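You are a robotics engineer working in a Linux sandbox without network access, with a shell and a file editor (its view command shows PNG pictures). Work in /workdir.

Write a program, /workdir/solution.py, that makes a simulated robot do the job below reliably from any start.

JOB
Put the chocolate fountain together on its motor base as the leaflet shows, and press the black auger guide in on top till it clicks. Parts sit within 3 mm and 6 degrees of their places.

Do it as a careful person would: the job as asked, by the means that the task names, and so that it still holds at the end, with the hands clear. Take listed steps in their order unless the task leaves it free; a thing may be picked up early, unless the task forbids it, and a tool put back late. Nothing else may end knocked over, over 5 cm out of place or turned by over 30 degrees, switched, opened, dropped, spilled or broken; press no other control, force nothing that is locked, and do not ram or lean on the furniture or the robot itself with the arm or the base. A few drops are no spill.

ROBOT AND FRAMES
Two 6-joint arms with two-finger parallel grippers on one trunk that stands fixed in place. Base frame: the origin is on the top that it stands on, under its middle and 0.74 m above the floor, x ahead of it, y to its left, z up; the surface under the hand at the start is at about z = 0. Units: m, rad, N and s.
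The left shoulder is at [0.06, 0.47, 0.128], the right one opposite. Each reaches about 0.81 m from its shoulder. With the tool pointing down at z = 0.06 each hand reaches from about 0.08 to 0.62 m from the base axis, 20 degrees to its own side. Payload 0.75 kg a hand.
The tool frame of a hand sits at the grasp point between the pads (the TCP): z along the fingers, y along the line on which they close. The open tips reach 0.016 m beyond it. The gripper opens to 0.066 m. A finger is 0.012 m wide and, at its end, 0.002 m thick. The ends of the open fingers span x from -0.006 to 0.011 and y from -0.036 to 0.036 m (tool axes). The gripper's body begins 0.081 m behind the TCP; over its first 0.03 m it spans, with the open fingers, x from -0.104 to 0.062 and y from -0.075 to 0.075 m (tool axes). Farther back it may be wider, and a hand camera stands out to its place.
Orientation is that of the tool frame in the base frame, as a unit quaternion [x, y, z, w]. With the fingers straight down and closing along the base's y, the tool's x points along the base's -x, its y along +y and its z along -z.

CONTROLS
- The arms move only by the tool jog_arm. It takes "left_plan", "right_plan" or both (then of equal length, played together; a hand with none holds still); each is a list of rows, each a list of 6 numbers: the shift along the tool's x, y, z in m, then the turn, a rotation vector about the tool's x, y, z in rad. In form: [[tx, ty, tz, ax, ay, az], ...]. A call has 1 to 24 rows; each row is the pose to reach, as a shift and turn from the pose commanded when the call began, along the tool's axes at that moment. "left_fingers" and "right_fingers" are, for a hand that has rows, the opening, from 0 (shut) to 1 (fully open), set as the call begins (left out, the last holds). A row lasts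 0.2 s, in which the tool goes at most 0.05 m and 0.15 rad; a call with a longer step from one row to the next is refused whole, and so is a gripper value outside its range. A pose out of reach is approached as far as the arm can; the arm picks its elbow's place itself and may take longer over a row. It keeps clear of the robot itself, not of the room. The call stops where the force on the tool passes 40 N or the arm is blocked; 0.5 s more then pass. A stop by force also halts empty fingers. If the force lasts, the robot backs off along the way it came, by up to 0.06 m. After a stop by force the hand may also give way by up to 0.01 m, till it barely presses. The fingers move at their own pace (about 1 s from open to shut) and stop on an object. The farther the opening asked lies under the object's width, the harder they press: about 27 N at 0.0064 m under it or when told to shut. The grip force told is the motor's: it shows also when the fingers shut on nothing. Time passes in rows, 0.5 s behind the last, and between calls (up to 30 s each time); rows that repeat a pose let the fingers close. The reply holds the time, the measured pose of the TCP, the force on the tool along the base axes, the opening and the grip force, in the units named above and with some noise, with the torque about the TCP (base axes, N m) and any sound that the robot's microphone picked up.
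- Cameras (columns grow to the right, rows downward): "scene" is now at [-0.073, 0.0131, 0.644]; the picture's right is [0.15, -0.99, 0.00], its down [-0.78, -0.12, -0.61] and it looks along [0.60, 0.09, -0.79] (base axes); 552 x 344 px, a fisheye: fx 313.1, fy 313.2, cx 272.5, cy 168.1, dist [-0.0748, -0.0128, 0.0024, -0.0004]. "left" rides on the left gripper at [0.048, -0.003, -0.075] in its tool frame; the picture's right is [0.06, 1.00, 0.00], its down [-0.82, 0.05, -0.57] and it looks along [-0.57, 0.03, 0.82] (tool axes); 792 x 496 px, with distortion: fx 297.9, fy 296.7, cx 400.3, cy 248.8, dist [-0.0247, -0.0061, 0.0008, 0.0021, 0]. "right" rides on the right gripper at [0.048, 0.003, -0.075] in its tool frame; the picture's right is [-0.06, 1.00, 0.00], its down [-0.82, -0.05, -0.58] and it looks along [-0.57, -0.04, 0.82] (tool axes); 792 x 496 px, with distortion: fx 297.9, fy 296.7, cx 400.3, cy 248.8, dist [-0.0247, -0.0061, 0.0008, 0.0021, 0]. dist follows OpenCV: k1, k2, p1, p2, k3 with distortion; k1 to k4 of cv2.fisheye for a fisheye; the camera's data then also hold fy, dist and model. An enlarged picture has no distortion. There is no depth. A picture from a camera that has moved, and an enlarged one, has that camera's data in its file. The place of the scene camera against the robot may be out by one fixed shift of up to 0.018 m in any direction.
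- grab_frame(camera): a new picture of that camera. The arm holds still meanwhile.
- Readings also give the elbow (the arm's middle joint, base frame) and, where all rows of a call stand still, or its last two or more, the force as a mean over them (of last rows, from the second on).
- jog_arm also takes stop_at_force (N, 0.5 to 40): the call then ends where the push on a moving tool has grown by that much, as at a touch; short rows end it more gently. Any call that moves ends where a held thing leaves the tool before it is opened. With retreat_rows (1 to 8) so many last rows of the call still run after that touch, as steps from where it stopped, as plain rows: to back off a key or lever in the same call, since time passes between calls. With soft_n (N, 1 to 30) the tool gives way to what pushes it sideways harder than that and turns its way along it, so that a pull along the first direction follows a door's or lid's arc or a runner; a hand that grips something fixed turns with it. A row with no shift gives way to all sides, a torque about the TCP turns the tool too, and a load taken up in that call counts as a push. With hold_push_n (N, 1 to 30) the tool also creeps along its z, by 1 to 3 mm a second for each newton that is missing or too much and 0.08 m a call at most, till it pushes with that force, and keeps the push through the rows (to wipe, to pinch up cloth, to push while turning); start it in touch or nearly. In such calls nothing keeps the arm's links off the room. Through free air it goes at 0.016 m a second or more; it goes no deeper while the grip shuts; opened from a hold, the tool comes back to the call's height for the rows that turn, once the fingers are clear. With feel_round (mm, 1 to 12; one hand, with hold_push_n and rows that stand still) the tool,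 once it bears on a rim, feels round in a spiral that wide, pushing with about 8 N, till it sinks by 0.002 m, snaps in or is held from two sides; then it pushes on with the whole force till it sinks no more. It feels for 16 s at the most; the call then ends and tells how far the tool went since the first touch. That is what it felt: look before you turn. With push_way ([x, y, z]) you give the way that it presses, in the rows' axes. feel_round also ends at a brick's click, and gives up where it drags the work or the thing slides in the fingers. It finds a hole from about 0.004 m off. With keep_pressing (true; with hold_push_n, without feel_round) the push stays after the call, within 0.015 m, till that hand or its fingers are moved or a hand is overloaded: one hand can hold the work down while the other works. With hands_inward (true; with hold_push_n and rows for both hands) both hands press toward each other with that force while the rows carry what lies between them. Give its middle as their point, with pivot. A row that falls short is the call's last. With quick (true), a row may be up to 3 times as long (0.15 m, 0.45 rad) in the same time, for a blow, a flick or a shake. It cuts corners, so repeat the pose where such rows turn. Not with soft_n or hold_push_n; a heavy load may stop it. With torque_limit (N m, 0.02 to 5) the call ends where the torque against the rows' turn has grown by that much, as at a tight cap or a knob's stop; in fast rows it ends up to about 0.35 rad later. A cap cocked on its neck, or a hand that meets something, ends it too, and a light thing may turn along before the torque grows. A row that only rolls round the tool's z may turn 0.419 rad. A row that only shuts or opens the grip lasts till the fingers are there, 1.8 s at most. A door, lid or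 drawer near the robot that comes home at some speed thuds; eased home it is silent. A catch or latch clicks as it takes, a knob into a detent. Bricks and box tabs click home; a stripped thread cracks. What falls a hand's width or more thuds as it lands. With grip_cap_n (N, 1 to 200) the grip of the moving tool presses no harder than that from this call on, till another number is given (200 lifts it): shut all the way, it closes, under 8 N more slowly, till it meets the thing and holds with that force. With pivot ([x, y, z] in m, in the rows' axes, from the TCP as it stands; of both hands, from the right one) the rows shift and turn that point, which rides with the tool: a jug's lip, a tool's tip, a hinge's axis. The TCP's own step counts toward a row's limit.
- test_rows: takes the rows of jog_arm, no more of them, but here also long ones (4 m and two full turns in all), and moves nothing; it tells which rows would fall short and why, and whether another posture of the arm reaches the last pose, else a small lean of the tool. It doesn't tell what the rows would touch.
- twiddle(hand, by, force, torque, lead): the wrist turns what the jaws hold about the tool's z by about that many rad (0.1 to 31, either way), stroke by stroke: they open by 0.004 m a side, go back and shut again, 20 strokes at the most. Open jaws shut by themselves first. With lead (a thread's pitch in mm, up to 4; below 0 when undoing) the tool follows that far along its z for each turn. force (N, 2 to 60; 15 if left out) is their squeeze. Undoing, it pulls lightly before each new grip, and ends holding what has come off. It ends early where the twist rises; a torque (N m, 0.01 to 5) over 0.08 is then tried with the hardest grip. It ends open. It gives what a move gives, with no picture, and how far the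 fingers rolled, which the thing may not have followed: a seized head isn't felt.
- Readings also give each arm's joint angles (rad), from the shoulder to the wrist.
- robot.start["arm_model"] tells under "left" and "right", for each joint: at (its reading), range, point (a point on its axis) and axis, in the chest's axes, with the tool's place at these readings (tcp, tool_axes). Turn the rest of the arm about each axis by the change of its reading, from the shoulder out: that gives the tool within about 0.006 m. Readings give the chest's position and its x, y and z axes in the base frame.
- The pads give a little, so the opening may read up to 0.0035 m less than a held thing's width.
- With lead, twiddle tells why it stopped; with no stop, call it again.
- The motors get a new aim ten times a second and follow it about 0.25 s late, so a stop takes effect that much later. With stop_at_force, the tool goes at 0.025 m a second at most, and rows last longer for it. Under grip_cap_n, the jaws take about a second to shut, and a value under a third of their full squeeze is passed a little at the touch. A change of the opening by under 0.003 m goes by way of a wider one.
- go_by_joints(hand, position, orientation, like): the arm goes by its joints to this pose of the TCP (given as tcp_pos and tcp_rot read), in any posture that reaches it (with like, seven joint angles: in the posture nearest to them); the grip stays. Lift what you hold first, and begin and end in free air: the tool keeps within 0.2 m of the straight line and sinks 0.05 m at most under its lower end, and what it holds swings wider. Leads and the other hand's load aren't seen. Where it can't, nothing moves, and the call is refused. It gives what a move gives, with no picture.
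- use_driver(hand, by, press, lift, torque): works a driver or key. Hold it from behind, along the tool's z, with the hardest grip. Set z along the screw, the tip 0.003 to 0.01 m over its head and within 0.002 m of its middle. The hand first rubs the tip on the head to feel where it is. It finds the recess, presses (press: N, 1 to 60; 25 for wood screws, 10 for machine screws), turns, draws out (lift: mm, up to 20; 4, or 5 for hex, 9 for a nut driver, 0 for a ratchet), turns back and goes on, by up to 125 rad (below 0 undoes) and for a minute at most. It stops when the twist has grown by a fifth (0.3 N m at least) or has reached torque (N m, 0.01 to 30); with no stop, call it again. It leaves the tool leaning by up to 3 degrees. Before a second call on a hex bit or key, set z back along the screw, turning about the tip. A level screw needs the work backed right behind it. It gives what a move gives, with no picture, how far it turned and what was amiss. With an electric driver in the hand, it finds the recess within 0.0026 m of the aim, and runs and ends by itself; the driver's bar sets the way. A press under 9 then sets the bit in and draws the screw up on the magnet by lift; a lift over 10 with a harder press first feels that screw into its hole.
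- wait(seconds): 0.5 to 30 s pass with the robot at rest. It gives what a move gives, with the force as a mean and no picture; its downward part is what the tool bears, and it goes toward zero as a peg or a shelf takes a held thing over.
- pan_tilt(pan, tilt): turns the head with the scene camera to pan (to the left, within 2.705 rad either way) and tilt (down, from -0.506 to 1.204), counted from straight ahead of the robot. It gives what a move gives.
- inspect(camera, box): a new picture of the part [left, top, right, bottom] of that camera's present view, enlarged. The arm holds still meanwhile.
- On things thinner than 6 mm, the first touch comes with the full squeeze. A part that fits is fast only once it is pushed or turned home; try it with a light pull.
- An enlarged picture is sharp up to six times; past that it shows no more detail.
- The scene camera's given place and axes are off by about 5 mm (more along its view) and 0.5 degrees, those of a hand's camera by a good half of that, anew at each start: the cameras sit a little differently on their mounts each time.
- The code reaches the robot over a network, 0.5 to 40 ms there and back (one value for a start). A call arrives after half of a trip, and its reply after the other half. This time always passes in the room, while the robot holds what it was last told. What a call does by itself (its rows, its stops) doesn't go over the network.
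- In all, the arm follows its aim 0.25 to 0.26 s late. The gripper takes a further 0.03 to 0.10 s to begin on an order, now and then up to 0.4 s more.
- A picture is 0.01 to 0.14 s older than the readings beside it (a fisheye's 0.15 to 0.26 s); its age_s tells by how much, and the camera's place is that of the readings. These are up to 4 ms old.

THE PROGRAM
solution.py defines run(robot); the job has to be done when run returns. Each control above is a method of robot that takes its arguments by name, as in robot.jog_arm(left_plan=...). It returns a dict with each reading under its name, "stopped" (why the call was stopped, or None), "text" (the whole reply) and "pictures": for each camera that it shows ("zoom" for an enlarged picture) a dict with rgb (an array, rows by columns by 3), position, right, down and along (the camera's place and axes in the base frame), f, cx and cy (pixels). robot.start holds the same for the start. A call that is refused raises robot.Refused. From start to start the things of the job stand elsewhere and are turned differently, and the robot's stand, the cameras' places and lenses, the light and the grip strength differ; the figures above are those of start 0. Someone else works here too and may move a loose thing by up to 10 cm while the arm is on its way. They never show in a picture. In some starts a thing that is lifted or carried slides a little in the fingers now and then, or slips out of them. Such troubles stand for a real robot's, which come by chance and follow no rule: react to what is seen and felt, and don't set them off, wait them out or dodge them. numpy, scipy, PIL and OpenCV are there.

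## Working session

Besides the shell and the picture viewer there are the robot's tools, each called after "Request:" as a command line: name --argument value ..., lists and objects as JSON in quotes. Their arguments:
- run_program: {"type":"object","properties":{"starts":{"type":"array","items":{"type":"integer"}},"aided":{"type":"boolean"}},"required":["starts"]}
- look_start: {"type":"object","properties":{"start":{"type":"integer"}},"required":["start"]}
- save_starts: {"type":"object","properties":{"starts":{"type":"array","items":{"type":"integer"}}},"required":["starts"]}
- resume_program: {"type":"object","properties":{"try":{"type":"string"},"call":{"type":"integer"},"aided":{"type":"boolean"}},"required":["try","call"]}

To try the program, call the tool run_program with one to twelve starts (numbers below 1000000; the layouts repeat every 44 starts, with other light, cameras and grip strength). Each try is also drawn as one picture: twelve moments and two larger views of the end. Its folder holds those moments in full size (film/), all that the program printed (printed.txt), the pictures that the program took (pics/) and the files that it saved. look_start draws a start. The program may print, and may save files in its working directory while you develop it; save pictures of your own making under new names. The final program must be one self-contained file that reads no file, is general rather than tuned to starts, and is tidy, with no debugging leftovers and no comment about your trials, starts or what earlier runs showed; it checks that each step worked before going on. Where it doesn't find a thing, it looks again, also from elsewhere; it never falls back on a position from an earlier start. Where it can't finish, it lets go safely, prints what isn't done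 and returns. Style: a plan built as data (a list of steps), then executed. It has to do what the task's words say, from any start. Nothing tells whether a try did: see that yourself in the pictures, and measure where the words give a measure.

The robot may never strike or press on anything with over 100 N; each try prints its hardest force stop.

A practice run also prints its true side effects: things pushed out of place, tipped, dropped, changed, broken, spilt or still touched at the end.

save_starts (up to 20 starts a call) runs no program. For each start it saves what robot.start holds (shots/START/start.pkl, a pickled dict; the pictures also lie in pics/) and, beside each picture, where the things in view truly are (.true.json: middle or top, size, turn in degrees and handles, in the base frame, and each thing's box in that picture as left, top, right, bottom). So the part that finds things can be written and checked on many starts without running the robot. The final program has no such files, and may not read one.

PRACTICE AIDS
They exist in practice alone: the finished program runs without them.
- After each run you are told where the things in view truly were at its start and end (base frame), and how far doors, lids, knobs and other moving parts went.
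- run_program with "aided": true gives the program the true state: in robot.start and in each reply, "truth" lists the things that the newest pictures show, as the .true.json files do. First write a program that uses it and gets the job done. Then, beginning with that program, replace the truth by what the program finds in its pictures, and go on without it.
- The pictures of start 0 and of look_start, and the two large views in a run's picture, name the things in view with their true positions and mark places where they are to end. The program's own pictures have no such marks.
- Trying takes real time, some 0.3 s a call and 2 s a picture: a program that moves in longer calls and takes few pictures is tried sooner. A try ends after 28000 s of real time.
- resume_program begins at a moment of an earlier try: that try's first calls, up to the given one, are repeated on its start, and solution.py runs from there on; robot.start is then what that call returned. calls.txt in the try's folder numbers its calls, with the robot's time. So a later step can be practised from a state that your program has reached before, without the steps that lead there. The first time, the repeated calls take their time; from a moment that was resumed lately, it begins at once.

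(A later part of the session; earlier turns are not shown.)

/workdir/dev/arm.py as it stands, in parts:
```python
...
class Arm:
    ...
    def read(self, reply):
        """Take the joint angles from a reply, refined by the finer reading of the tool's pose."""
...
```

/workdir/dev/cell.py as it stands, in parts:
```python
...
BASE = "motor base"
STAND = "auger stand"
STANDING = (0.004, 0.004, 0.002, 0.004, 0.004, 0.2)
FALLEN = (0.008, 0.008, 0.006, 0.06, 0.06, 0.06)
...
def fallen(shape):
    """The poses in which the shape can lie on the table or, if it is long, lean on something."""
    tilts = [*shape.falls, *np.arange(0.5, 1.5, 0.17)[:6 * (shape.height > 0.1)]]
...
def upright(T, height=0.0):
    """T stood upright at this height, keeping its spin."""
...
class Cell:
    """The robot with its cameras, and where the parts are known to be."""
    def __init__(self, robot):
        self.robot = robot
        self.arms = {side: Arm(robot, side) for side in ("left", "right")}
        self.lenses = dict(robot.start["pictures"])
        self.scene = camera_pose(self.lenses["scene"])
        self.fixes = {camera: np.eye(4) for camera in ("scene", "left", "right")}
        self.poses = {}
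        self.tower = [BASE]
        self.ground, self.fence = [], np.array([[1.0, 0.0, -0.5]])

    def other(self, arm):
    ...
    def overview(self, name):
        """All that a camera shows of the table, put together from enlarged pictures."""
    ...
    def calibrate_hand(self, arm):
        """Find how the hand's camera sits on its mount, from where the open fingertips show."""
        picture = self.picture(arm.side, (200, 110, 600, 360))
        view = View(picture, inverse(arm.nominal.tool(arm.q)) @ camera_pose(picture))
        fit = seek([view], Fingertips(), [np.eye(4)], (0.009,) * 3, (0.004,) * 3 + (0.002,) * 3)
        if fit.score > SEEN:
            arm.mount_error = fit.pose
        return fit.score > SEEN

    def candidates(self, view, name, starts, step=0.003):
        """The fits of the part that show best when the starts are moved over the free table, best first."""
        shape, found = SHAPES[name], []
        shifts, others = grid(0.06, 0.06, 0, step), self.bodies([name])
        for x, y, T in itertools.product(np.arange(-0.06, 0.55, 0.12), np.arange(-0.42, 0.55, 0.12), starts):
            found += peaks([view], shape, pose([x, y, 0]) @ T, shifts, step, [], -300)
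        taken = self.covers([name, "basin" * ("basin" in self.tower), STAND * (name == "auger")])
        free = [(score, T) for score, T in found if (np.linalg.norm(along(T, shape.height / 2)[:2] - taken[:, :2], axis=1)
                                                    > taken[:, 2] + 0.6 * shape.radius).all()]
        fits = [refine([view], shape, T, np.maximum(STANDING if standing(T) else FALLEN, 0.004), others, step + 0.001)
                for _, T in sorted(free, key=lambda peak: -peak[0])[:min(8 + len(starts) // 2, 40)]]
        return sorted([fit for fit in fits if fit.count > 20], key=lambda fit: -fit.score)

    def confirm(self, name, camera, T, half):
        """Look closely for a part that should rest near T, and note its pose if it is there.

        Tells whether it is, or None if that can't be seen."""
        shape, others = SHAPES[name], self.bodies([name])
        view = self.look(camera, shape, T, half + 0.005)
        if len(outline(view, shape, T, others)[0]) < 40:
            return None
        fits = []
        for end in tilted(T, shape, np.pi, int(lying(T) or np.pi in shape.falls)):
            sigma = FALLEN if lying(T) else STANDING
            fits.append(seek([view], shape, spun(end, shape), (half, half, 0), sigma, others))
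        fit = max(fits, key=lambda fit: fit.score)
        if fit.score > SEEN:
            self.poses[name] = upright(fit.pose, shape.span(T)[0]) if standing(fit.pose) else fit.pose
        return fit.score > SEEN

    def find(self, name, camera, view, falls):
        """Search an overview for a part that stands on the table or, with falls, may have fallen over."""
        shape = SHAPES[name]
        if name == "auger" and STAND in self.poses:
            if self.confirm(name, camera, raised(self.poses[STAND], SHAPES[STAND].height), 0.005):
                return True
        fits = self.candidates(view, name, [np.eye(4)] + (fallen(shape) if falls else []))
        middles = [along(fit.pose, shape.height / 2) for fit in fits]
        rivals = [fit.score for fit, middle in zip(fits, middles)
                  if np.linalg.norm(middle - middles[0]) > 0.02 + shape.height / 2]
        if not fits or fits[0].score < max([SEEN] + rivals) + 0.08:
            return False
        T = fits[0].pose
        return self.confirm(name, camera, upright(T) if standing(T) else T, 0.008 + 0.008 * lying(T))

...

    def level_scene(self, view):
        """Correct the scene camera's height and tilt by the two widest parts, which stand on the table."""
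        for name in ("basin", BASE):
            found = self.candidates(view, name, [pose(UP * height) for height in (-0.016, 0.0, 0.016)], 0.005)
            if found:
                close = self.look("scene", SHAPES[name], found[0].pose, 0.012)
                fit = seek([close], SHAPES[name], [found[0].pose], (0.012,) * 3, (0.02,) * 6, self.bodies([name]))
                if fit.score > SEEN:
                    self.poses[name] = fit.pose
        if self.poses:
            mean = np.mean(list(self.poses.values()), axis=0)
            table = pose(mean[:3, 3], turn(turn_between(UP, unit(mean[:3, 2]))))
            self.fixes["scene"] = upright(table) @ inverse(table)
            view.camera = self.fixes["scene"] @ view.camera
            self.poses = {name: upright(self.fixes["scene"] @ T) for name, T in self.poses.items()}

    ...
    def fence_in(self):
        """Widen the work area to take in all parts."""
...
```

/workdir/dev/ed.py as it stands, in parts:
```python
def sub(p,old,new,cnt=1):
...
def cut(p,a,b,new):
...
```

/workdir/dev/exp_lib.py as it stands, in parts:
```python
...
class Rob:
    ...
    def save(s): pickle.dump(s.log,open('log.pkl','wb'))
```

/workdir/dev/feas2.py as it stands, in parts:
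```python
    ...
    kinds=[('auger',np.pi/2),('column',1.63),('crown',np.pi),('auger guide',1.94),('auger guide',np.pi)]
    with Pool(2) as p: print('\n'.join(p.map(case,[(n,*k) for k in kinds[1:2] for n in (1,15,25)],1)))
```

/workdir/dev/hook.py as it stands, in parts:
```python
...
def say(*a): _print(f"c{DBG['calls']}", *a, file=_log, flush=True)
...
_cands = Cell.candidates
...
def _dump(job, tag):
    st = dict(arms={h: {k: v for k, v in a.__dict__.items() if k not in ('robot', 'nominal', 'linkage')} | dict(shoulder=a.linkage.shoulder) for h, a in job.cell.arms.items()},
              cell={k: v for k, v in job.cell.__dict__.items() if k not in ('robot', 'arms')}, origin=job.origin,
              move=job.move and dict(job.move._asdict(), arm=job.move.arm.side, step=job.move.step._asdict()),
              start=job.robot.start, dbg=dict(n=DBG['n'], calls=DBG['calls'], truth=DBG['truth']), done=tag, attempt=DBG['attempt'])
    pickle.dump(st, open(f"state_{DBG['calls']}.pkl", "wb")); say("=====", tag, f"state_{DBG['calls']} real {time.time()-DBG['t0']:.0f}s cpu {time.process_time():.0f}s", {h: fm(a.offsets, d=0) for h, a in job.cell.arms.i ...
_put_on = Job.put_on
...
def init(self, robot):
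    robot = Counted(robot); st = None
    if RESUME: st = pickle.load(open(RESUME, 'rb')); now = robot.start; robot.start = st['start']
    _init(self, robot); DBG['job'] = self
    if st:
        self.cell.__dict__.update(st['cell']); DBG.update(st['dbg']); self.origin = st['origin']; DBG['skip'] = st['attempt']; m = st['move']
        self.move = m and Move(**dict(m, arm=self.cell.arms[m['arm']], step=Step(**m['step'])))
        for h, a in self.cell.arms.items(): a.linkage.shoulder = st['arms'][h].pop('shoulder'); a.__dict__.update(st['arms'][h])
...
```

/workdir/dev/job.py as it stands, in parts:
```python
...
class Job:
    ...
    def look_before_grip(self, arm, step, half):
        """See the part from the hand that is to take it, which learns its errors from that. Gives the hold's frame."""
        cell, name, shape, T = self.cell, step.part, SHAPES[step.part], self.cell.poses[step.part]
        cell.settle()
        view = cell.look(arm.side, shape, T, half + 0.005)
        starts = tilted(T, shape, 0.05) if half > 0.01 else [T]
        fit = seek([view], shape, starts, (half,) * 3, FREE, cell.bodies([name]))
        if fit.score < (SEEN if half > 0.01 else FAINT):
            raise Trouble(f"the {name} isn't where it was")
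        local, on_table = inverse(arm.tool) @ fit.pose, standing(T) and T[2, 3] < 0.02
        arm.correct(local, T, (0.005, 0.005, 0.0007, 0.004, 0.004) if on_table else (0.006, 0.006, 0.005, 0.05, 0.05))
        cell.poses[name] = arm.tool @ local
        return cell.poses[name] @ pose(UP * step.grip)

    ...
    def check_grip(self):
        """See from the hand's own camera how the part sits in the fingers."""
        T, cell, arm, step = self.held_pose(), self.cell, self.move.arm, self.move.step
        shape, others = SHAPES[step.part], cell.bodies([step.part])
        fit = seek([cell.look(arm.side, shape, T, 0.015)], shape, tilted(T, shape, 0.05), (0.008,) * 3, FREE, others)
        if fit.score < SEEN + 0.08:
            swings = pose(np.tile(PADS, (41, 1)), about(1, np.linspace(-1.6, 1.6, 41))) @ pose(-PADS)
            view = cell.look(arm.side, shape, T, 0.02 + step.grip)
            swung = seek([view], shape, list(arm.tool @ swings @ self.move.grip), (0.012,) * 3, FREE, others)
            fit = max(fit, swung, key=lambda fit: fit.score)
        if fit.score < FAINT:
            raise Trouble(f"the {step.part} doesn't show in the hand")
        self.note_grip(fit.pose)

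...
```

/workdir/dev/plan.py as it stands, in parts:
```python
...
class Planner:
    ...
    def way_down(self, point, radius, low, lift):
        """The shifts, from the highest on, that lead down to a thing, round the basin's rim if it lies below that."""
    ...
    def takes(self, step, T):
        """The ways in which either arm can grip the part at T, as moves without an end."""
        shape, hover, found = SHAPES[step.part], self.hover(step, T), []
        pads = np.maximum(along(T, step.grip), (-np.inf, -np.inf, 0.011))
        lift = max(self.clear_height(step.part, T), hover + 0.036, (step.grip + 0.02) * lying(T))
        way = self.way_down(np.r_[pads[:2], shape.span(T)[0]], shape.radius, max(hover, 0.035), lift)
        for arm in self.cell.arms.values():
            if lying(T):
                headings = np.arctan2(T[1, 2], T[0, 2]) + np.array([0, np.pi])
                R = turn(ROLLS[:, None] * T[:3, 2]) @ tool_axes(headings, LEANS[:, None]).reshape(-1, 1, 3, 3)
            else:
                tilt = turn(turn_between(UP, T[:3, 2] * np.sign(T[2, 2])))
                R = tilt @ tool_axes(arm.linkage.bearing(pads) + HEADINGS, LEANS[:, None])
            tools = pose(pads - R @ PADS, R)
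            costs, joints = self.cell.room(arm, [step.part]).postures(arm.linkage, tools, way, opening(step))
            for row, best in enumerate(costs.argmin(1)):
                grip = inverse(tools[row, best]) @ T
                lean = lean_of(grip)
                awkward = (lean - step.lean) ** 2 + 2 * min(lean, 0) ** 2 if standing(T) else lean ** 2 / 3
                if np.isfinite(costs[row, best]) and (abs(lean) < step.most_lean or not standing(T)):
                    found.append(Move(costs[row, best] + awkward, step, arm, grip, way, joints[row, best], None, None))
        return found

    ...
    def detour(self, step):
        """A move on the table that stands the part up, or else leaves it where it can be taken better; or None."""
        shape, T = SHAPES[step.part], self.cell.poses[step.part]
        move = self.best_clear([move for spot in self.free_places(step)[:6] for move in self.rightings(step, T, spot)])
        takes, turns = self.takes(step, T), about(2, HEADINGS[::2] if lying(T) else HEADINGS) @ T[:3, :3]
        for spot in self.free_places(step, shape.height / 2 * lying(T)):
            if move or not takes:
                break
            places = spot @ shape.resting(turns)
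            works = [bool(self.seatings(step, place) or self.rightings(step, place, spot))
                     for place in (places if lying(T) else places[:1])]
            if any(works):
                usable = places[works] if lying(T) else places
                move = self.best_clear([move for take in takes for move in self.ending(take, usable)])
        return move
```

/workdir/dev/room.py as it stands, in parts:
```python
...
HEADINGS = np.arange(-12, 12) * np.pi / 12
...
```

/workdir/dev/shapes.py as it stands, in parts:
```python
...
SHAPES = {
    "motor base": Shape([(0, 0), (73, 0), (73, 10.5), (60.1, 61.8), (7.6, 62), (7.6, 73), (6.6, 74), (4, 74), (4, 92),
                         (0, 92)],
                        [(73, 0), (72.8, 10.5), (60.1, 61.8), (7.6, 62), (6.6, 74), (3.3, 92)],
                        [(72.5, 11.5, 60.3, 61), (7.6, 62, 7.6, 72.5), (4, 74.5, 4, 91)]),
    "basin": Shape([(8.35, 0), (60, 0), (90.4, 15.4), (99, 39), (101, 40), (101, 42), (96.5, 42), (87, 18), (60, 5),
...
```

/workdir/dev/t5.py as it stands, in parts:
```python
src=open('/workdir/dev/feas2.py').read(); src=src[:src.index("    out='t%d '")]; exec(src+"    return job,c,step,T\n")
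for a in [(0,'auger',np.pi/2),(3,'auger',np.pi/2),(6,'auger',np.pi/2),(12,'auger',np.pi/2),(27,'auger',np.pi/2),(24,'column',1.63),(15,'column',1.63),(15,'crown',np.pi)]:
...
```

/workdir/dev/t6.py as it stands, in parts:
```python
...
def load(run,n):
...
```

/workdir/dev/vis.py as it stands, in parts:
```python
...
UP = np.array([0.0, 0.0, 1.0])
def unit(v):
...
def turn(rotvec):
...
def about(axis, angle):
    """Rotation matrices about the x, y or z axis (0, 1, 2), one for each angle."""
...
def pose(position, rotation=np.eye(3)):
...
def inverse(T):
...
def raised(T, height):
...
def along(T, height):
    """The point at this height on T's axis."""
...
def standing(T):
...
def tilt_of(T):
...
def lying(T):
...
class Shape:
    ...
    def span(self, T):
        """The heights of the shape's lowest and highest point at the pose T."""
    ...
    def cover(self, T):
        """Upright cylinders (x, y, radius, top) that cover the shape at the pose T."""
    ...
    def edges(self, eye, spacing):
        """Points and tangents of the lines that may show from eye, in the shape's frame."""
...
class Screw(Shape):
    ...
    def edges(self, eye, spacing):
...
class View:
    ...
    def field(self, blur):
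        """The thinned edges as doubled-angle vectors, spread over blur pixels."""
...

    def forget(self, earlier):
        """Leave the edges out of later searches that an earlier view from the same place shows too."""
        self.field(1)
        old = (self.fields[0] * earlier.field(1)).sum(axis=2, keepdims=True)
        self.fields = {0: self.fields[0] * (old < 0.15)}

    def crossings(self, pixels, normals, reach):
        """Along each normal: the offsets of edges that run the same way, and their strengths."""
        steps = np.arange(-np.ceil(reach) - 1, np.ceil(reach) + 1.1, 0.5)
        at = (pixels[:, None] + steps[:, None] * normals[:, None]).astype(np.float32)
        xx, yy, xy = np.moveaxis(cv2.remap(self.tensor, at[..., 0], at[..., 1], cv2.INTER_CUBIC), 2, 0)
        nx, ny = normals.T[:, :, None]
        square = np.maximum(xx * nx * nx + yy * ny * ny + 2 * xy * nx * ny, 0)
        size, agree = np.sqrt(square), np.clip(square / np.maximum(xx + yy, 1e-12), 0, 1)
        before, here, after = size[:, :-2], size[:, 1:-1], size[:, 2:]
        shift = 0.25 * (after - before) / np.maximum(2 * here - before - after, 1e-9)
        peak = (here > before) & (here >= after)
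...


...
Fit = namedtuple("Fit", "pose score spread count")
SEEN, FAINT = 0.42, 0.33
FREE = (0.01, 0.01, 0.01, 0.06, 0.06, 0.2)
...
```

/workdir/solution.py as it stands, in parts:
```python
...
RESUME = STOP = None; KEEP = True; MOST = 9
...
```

View /workdir/v/a.png

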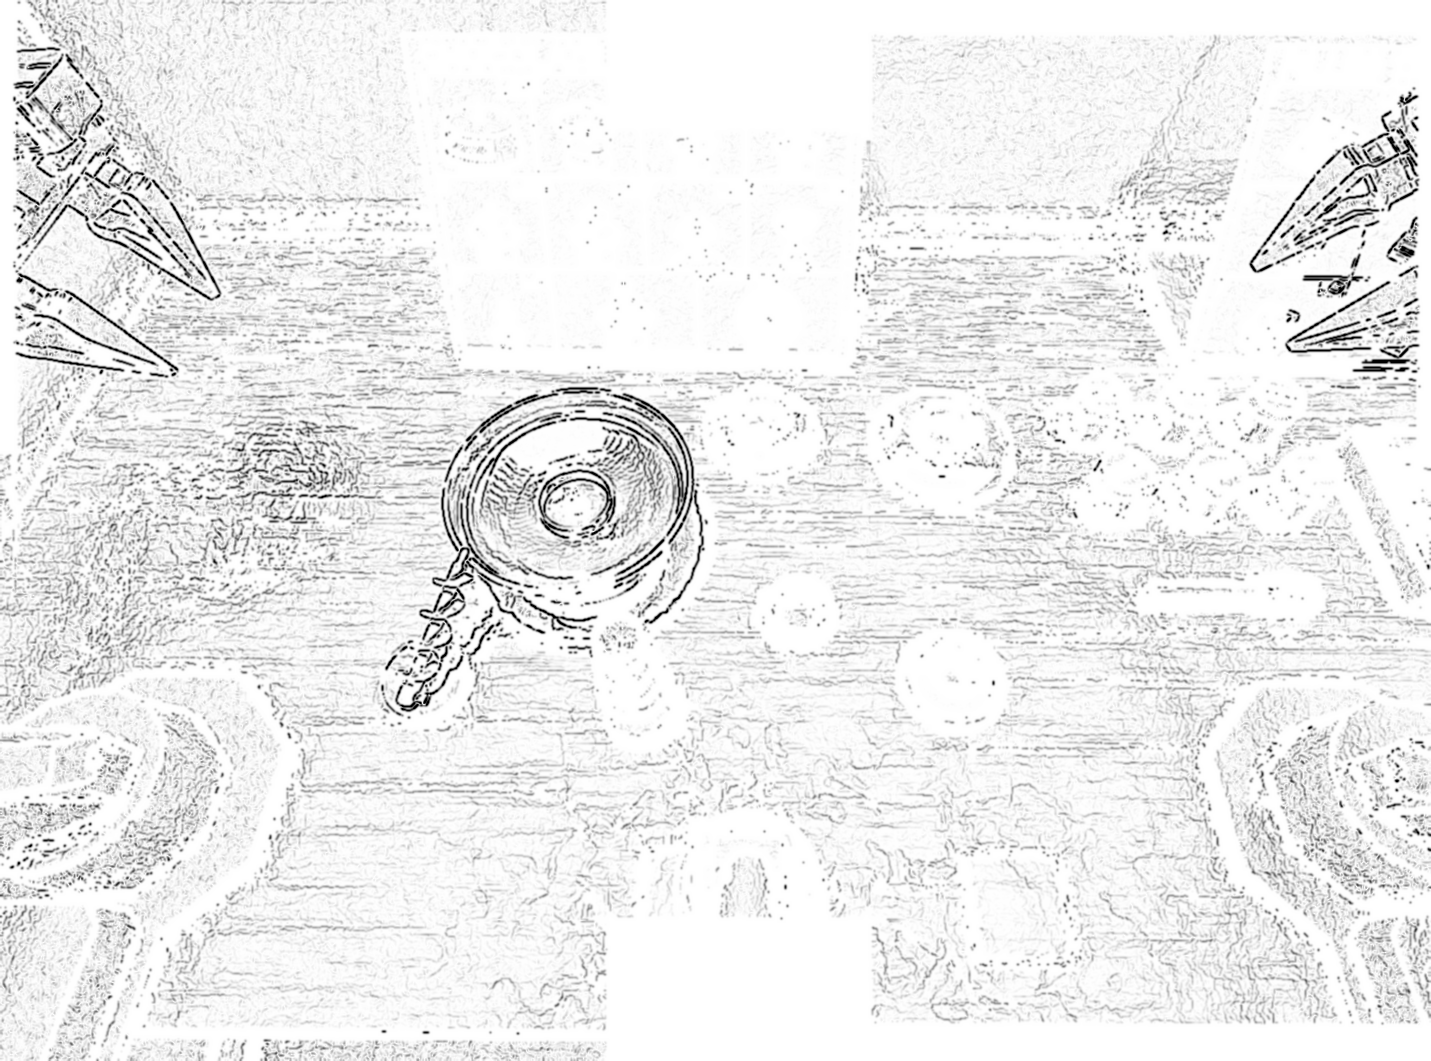

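```bash
cd /workdir/dev; cat > /tmp/e.py <<'EOF'
exec(open('ed.py').read())
cut('vis.py','    def forget(self','    def crossings','''    def forget(self, edges):
        """Leave those edges out of later searches that are in the field of an earlier view from the same place."""
        self.fields = {0: self.fields[0] * ((self.fields[0] * edges).sum(axis=2, keepdims=True) < 0.15)}

''')
sub('cell.py','''        self.tower = [BASE]
''','''        self.tower = [BASE]
        self.first_edges = None
''')
sub('cell.py','def confirm(self, name, camera, T, half):','def confirm(self, name, camera, T, half, least=SEEN):')
sub('cell.py','''        if fit.score > SEEN:
            self.poses[name] = upright(fit.pose, shape.span(T)[0]) if standing(fit.pose) else fit.pose
        return fit.score > SEEN
''','''        if fit.score > least:
            self.poses[name] = upright(fit.pose, shape.span(T)[0]) if tilt_of(fit.pose) < 0.1 else fit.pose
        return fit.score > least
''')
sub('cell.py','''            sigma = FALLEN if lying(T) else STANDING
''','''            sigma = FALLEN if 0.1 < tilt_of(T) < 3 else STANDING
''')
cut('cell.py','    def find(self','    def level_scene','''    def find(self, name, camera, view, starts):
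        """Search an overview for the part in any of these attitudes, and look closely at a find that stands out."""
        shape, fits = SHAPES[name], self.candidates(view, name, starts)
        middles = [along(fit.pose, shape.height / 2) for fit in fits]
        rivals = [fit.score for fit, middle in zip(fits, middles)
                  if np.linalg.norm(middle - middles[0]) > 0.02 + shape.height / 2]
        if fits and fits[0].score > max(rivals, default=0) + 0.05:
            T = fits[0].pose
            self.confirm(name, camera, upright(T) if tilt_of(T) < 0.1 else T, 0.008 + 0.022 * lying(T), PLAIN)

    def search(self, names, camera, falls):
        """Search the table with one camera for parts whose places aren't known; with falls, also fallen over."""
        view = self.overview(camera)
        if not self.poses and camera == "scene":
            self.level_scene(view)
            self.first_edges = view.field(1)
        for name in sorted(names, key=lambda name: -SHAPES[name].radius):
            if name == "auger" and name not in self.poses and STAND in self.poses:
                self.confirm(name, camera, raised(self.poses[STAND], SHAPES[STAND].height), 0.005)
            if name not in self.poses:
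                self.find(name, camera, view, [np.eye(4)])
        for name in names:
            if falls and SHAPES[name].falls and name not in self.poses:
                if camera == "scene":
                    view.forget(self.first_edges)
                self.find(name, camera, view, fallen(SHAPES[name]))
        self.fence_in()

''')
sub('cell.py','np.maximum(STANDING if standing(T) else FALLEN, 0.004)','np.maximum(FALLEN if tilt_of(T) else STANDING, 0.004)')
sub('vis.py','SEEN, FAINT = 0.42, 0.33','PLAIN, SEEN, FAINT = 0.5, 0.42, 0.33')
sub('job.py','fit.score < SEEN + 0.08','fit.score < PLAIN')
sub('job.py','''local, on_table = inverse(arm.tool) @ fit.pose, standing(T) and T[2, 3] < 0.02''','''local, on_table = inverse(arm.tool) @ fit.pose, tilt_of(T) < 0.1 and T[2, 3] < 0.02''')
sub('plan.py','''        way = self.way_down(np.r_[pads[:2], shape.span(T)[0]], shape.radius, max(hover, 0.035), lift)
''','''        inmost = min(shape.cover(T), key=lambda cover: np.linalg.norm(cover[:2] - self.cell.poses[BASE][:2, 3]))
        way = self.way_down(np.r_[inmost[:2], shape.span(T)[0]], shape.radius, max(hover, 0.035), lift)
''')
sub('plan.py','''        takes, turns = self.takes(step, T), about(2, HEADINGS[::2] if lying(T) else HEADINGS) @ T[:3, :3]
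''','''        takes = self.takes(step, T) or self.takes(step._replace(grip=shape.height / 2), T) * int(lying(T))
        rest = min(shape.falls, key=lambda tilt: abs(tilt - tilt_of(T))) if shape.falls and not standing(T) else 0.0
        flat = turn(unit(np.cross(UP, T[:3, 2])) * (rest - tilt_of(T))) @ T[:3, :3]
        turns = about(2, HEADINGS[::2] if lying(T) else HEADINGS) @ flat
''')
sub('hook.py',"if k not in ('robot', 'arms')}, origin","if k not in ('robot', 'arms', 'first_edges')}, origin")
sub('hook.py','''    pickle.dump(st, open(f"state_''','''    os.path.exists('edges.npy') or np.save('edges.npy', np.float16(job.cell.first_edges))
    pickle.dump(st, open(f"state_''')
sub('hook.py',"DBG['skip'] = st['attempt'];","DBG['skip'] = st['attempt']; self.cell.first_edges = np.float32(np.load(os.path.dirname(RESUME) + '/edges.npy'));")
open('drop.py','a').write('''_find = Cell.find
def find(self, name, camera, view, starts):
    _find(self, name, camera, view, starts)
    if name in ('crown', 'auger guide', 'column') and len(starts) == 1:
        keep = dict(self.poses); rivals = [f for f in _cands(self, view, name, starts) if name not in keep or np.linalg.norm(f.pose[:2, 3] - keep[name][:2, 3]) > 0.05]
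        if rivals: say('RIVAL', name, '%.2f' % rivals[0].score); self.confirm(name, camera, upright(rivals[0].pose), 0.008); self.poses = keep
Cell.find = find
''')
sub('feas2.py',"for k in kinds[1:2] for n in (1,15,25)","for k in kinds[:1]+[('auger',0.85),('column',1.3)] for n in (0,6,8,13,22,3,4,5)")
EOF
python3 /tmp/e.py; OMP_NUM_THREADS=1 python3 feas2.py | cut -c1-110; cd ..; ./build.sh 'DROPS={0:[("auger","lift",1)]}; MOST=3; STOP="column"' drop.py
```

```text
 0 auger       1.57 at [0.09 0.26] d229 t2 dir L3.5/-82 3s
 6 auger       1.57 at [0.07 0.3 ] d248 t0 det L4.8/-42>90 dir L2.1/-74 6s
 8 auger       1.57 at [0.19 0.27] d155 t0 det L2.4/+90>90 dir L2.9/+90 2s
13 auger       1.57 at [0.23 0.31] d174 t0 det L3.0/+114>90 dir R2.4/-74 7s
22 auger       1.57 at [0.21 0.39] d286 t0 --- 0s
 3 auger       1.57 at [0.01 0.25] d303 t16 dir L2.9/+82 0s
 4 auger       1.57 at [0.04 0.21] d328 t7 det L3.2/-122>90 dir L2.1/-82 1s
 5 auger       1.57 at [0.07 0.21] d249 t5 det L2.2/+98>90 dir L2.8/+90 1s
 0 auger       0.85 at [0.09 0.26] d229 t5 dir L0.4/+33 0s
 6 auger       0.85 at [0.07 0.3 ] d248 t4 dir L0.1/+17 0s
 8 auger       0.85 at [0.19 0.27] d155 t6 det L3.8/-97>90 dir L1.7/-74 4s
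13 auger       0.85 at [0.23 0.31] d174 t26 dir L0.5/+25 0s
22 auger       0.85 at [0.21 0.39] d286 t12 dir L0.9/-33 0s
 3 auger       0.85 at [0.01 0.25] d303 t31 dir L0.1/+9 1s
 4 auger       0.85 at [0.04 0.21] d328 t4 dir L1.5/-73 0s
 5 auger       0.85 at [0.07 0.21] d249 t8 dir L0.2/+41 0s
 0 column      1.30 at [0.07 0.08] d231 t40 det L1.1/-50>0 dir L0.0/+16 2s
 6 column      1.30 at [0.05 0.16] d178 t22 det L1.9/+66>0 dir L0.0/+16 1s
 8 column      1.30 at [0.32 0.06] d287 t38 det L1.7/-58>0 dir L0.8/+0 4s
13 column      1.30 at [ 0.21 -0.01] d151 t0 det R2.1/+74>93 det R1.6/+45>0 dir L0.0/+24 6s
22 column      1.30 at [0.19 0.19] d156 t23 det L0.6/+42>0 dir L0.0/+24 2s
 3 column      1.30 at [0.42 0.06] d198 t28 det R2.2/-50>0 dir L0.1/+24 1s
 4 column      1.30 at [0.16 0.3 ] d319 t15 det L0.1/+18>0 dir L0.2/+32 1s
 5 column      1.30 at [0.03 0.1 ] d241 t32 det L1.2/-58>0 dir L0.4/+24 1s
```

Request:
run_program --starts '[0]' --aided true

```text
start 0: the program ran to its end; ended at 182 s after 170 calls; force stops 0; side effects: none; picture: runs/030_start0/film.png
truly, at the start (base frame, m): fountain motor base middle [0.295, 0.152, 0.046], turned -89.0 degrees; fountain basin middle [0.399, 0.389, 0.021], turned -87.0 degrees; auger middle [0.159, 0.272, 0.083], turned -104.0 degrees; fountain column middle [0.138, 0.089, 0.074], turned -140.0 degrees; large tier middle [0.413, -0.191, 0.017], turned 14.0 degrees; medium tier middle [0.431, -0.009, 0.017], turned -101.0 degrees; small tier middle [0.166, -0.171, 0.017], turned 79.0 degrees; crown middle [0.225, -0.042, 0.011], turned -163.0 degrees; auger guide middle [0.412, 0.186, 0.017], turned -71.0 degrees; auger stand middle [0.159, 0.272, 0.015], turned -104.0 degrees; leaflet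 middle [0.619, 0.11, 0.133], turned -90.0 degrees; purple tea tin middle [0.345, -0.34, 0.03], turned -65.0 degrees; green tea tin middle [0.435, -0.34, 0.03], turned -92.0 degrees
truly, at the end (base frame, m): fountain motor base middle [0.295, 0.151, 0.046], turned -89.0 degrees; fountain basin middle [0.294, 0.151, 0.083], turned -136.0 degrees; auger middle [0.295, 0.152, 0.145], turned -104.0 degrees; fountain column middle [0.138, 0.089, 0.074], turned -140.0 degrees; large tier middle [0.413, -0.191, 0.017], turned 14.0 degrees; medium tier middle [0.431, -0.009, 0.017], turned -101.0 degrees; small tier middle [0.166, -0.171, 0.017], turned 79.0 degrees; crown middle [0.225, -0.042, 0.011], turned -163.0 degrees; auger guide middle [0.412, 0.186, 0.017], turned -71.0 degrees; purple tea tin middle [0.345, -0.34, 0.03], turned -65.0 degrees; red tea tin middle [0.345, -0.425, 0.03], turned -74.0 degrees; green tea tin middle [0.435, -0.34, 0.03], turned -92.0 degrees; yellow tea tin middle [0.435, -0.425, 0.03], turned -101.0 degrees; auger stand middle [0.163, 0.272, 0.015], turned -104.0 degrees; tea scoop middle [0.245, -0.43, 0.009], turned -90.0 degrees; blue tea tin middle [0.345, -0.51, 0.03], turned -83.0 degrees
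Trouble: dropped.
```

```bash
cd /workdir; grep -A1 RIVAL runs/030_start0/dbg.txt | cut -c1-120 | head -9; awk '/MOVED DROP/,0' runs/030_start0/dbg.txt | grep -vE "aim_at|land miss|tilt 180|gauge|confirm (small|large|medium|crown)|follow_t|train_on" | cut -c1-190 | head -60
```

```text
c21 RIVAL crown 0.48
c22 #18 confirm crown score 0.35 n329 moved [6.7 6.2 0.3 -0.2 -0.5] at [583 -10 11] tilt 0
--
c23 RIVAL column 0.26
c24 #22 confirm column score 0.23 n474 moved [-1.5 2.2 -0.1 0.6 0.7] at [352 -420 74] tilt 0
--
c25 RIVAL auger guide 0.52
c26 #26 confirm auger guide score 0.43 n131 moved [2.5 3.5 -0.0 0.0 0.1] at [575 -9 17] tilt 0
c103 MOVED DROP ('auger', 'lift', 1) [165 279 199] tilt 1
c105 TROUBLE Trouble: dropped.
c105 ===== again state_105 real 180s cpu 17s {'left': '[10 0 11 -28 -22 11]', 'right': '[10 -5 4 -26 -14 52]'}
c107   right rise_ miss [-1.0 0.1 -4.2 -0.9 2.3] F [-2.1 -9.8 -2.9] gap [0.0]
c109   right travel_ miss [4.5 -0.9 -6.1 -3.8 18.1] F [4.3 0.3 3.3] gap [0.0]
c110   fingers right 0.066 gap [66.0]
c115 #56 confirm column score 0.80 n791 moved [-0.1 -0.0 1.0 2.5 2.4] at [141 96 75] tilt 0
c118 #59 confirm auger stand score 0.88 n147 moved [0.7 1.5 -2.0 -0.5 0.3] at [164 281 4] tilt 0
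c119 #60 confirm auger score 0.73 n330 moved [-1.3 3.0 -0.2 4.2 5.6] at [163 280 83] tilt 0
c123 move auger 0.80 right [1.43 0.83 0.70 0.00 0.49 -0.00] [1.18 0.41 1.21 0.20 0.40 -0.22] [0 0 60] lean 64
c125   right travel_ miss [4.8 -3.3 14.3 20.0 -4.0] F [-2.3 -13.1 -0.9] gap [66.0]
c127   right go miss [-1.7 -0.7 9.1 14.6 -2.4] F [-1.0 2.1 -3.2] gap [66.0]
c128   right go miss [-2.7 2.0 -3.5 -0.4 2.4] F [-0.8 -12.0 -1.9] gap [66.0]
c130 #64 look_before_grip auger score 0.83 n178 moved [1.2 -1.3 0.4 -5.0 0.1]
c131   fingers right 0.036 gap [36.0]
c132   right bring_ miss [-1.0 -1.0 -5.2 -5.2 2.1] F [1.6 18.6 -0.1] gap [36.0]
c134 #65 look_before_grip auger score 0.82 n225 moved [0.2 0.2 0.0 0.8 -0.1]
c135   right approach_ miss [0.6 0.4 0.2 -4.9 0.7] F [2.2 2.2 2.8] gap [36.0]
c137 #66 look_before_grip auger score 0.71 n265 moved [0.3 -0.7 -0.3 -1.3 0.9]
c138   fingers right 0.000 gap [8.5]
c139   right pick_ miss [-3.5 0.9 4.8 9.3 2.0] F [-4.5 -15.8 -2.9] gap [8.5]
c141 #67 check_grip auger score 0.67 n265 moved [2.7 1.1 0.2 7.6 -23.2]
c141   pads at [0.0 -0.7 134.0] up 0.999
c142   right travel_ miss [0.9 -1.2 -7.8 -14.0 5.1] F [3.3 9.6 -0.1] gap [8.5]
c144   right go miss [-2.3 5.3 -6.4 -2.0 3.8] F [0.2 2.5 -4.3] gap [8.5]
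c145   right go miss [-0.6 -0.9 -1.5 -6.0 -0.1] F [0.0 1.1 2.1] gap [8.5]
c147 #68 check_grip auger score 0.69 n267 moved [-0.5 0.1 -0.1 0.3 1.3]
c147   pads at [0.0 -0.4 134.1] up 0.999
c151 #70 sight auger score 0.61 n553 moved [-2.1 -0.1 -0.5 3.9 -2.5] sd [0.7 0.7 0.9] SEAT [2.9 -0.0 75.1 25.3 -26.1] ERR [1.0 -0.8 0.1] tilt 2 A [1.0 0.6 -2.0] [0.1 0.0 0.1] no
c152   right bring_ miss [0.4 -0.2 -1.0 -1.9 1.7] F [1.3 -0.1 3.1] gap [8.5]
c153   right bring_ miss [0.1 0.6 -0.0 -2.7 0.7] F [1.6 -0.5 4.3] gap [8.5]
c157 #72 sight auger score 0.64 n657 moved [-0.2 0.3 0.1 -3.8 2.6] sd [0.5 0.5 0.8] SEAT [-1.1 0.3 21.7 -0.1 6.7] ERR [0.4 0.3 0.7] tilt 0 A [0.3 0.1 -1.1] [0.1 -0.0 -0.0] no
c159   press (7, 3.6)  F [-0.4 0.8 -0.9] gap [8.5] z 215.4
c163 #74 sight auger score 0.70 n919 moved [-0.4 -5.9 0.0 -45.1 1.1] sd [0.5 0.5 0.7] SEAT [0.1 0.4 0.6 -11.7 4.0] ERR [0.4 -0.7 0.6] tilt 1 A [0.4 0.1 -1.0] [0.1 0.1 0.0] [-0.2 2.1 -1.3]
c164   fingers right 0.029 gap [28.6]
c165   right rise_ miss [2.6 -1.0 0.5 0.6 -0.9] F [0.7 0.2 -3.8] gap [28.6]
c166   right travel_ miss [2.3 -0.4 -5.4 -8.1 17.1] F [5.1 0.5 2.7] gap [28.6]
c167   fingers right 0.066 gap [66.0]
c170 #75 see_on_tower auger score 0.61 n727 moved [0.1 -0.0 -0.4 12.4 -3.0] SEAT [0.2 0.4 0.1 0.7 0.9] ERR [0.3 -0.7 0.1] tilt 0 A [0.7 0.3 -1.5] [0.1 -0.1 -0.2]
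c170 ===== column state_170 real 268s cpu 25s {'left': '[10 1 10 -28 -22 10]', 'right': '[8 -10 13 -26 -10 49]'}
c170 END real 268s
```

```bash
cd /workdir; ls; ls dev; cat dev/build.sh 2>/dev/null || cat build.sh; wc -l dev/*.py
```

```text
__pycache__
build.sh
dev
last.sh
mont.py
pics
rng.py
runs
shots
solution.py
start0
sum.py
v
allposes.pkl
arm.py
arm0.py
bundle.py
cell.py
data.py
drop.py
e1.py
e2.py
e3.py
e4.py
ed.py
exp_lib.py
feas.py
feas2.py
fits8.pkl
fuse.py
fuse2.py
head.py
hook.py
job.py
lib.py
link.py
meas0.py
meas1.py
old5
old6
plan.py
poses.pkl
room.py
shapes.py
t1.py
t2.py
t3.py
t4.py
t5.py
t6.py
t7.py
tools.py
tune.py
vis.py
vis_old.py
x_gbj.py
x_k.py
x_rep.py
#!/bin/bash
# ./build.sh final | ./build.sh ['RESUME="..."; STOP="..."']
cd /workdir/dev; cat head.py vis.py shapes.py link.py arm.py room.py cell.py plan.py job.py > ../solution.py
if [ "$1" != final ]; then echo -e "\nRESUME = STOP = None; KEEP = True; MOST = 9\n$1" >> ../solution.py; cat hook.py >> ../solution.py; [ -n "$2" ] && cat $2 >> ../solution.py; fi; python3 -m py_compile ../solution.py
   214 dev/arm.py
    81 dev/arm0.py
    44 dev/bundle.py
   264 dev/cell.py
    14 dev/data.py
    28 dev/drop.py
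    13 dev/e1.py
    26 dev/e2.py
    83 dev/e3.py
    67 dev/e4.py
     4 dev/ed.py
    35 dev/exp_lib.py
    28 dev/feas.py
    25 dev/feas2.py
    42 dev/fuse.py
    27 dev/fuse2.py
    10 dev/head.py
   132 dev/hook.py
   417 dev/job.py
     3 dev/lib.py
    86 dev/link.py
    35 dev/meas0.py
    18 dev/meas1.py
   160 dev/plan.py
   114 dev/room.py
    43 dev/shapes.py
    36 dev/t1.py
    12 dev/t2.py
    10 dev/t3.py
    23 dev/t4.py
    16 dev/t5.py
    13 dev/t6.py
     6 dev/t7.py
    17 dev/tools.py
    26 dev/tune.py
   459 dev/vis.py
   230 dev/vis_old.py
    41 dev/x_gbj.py
    24 dev/x_k.py
    20 dev/x_rep.py
  2946 total
```

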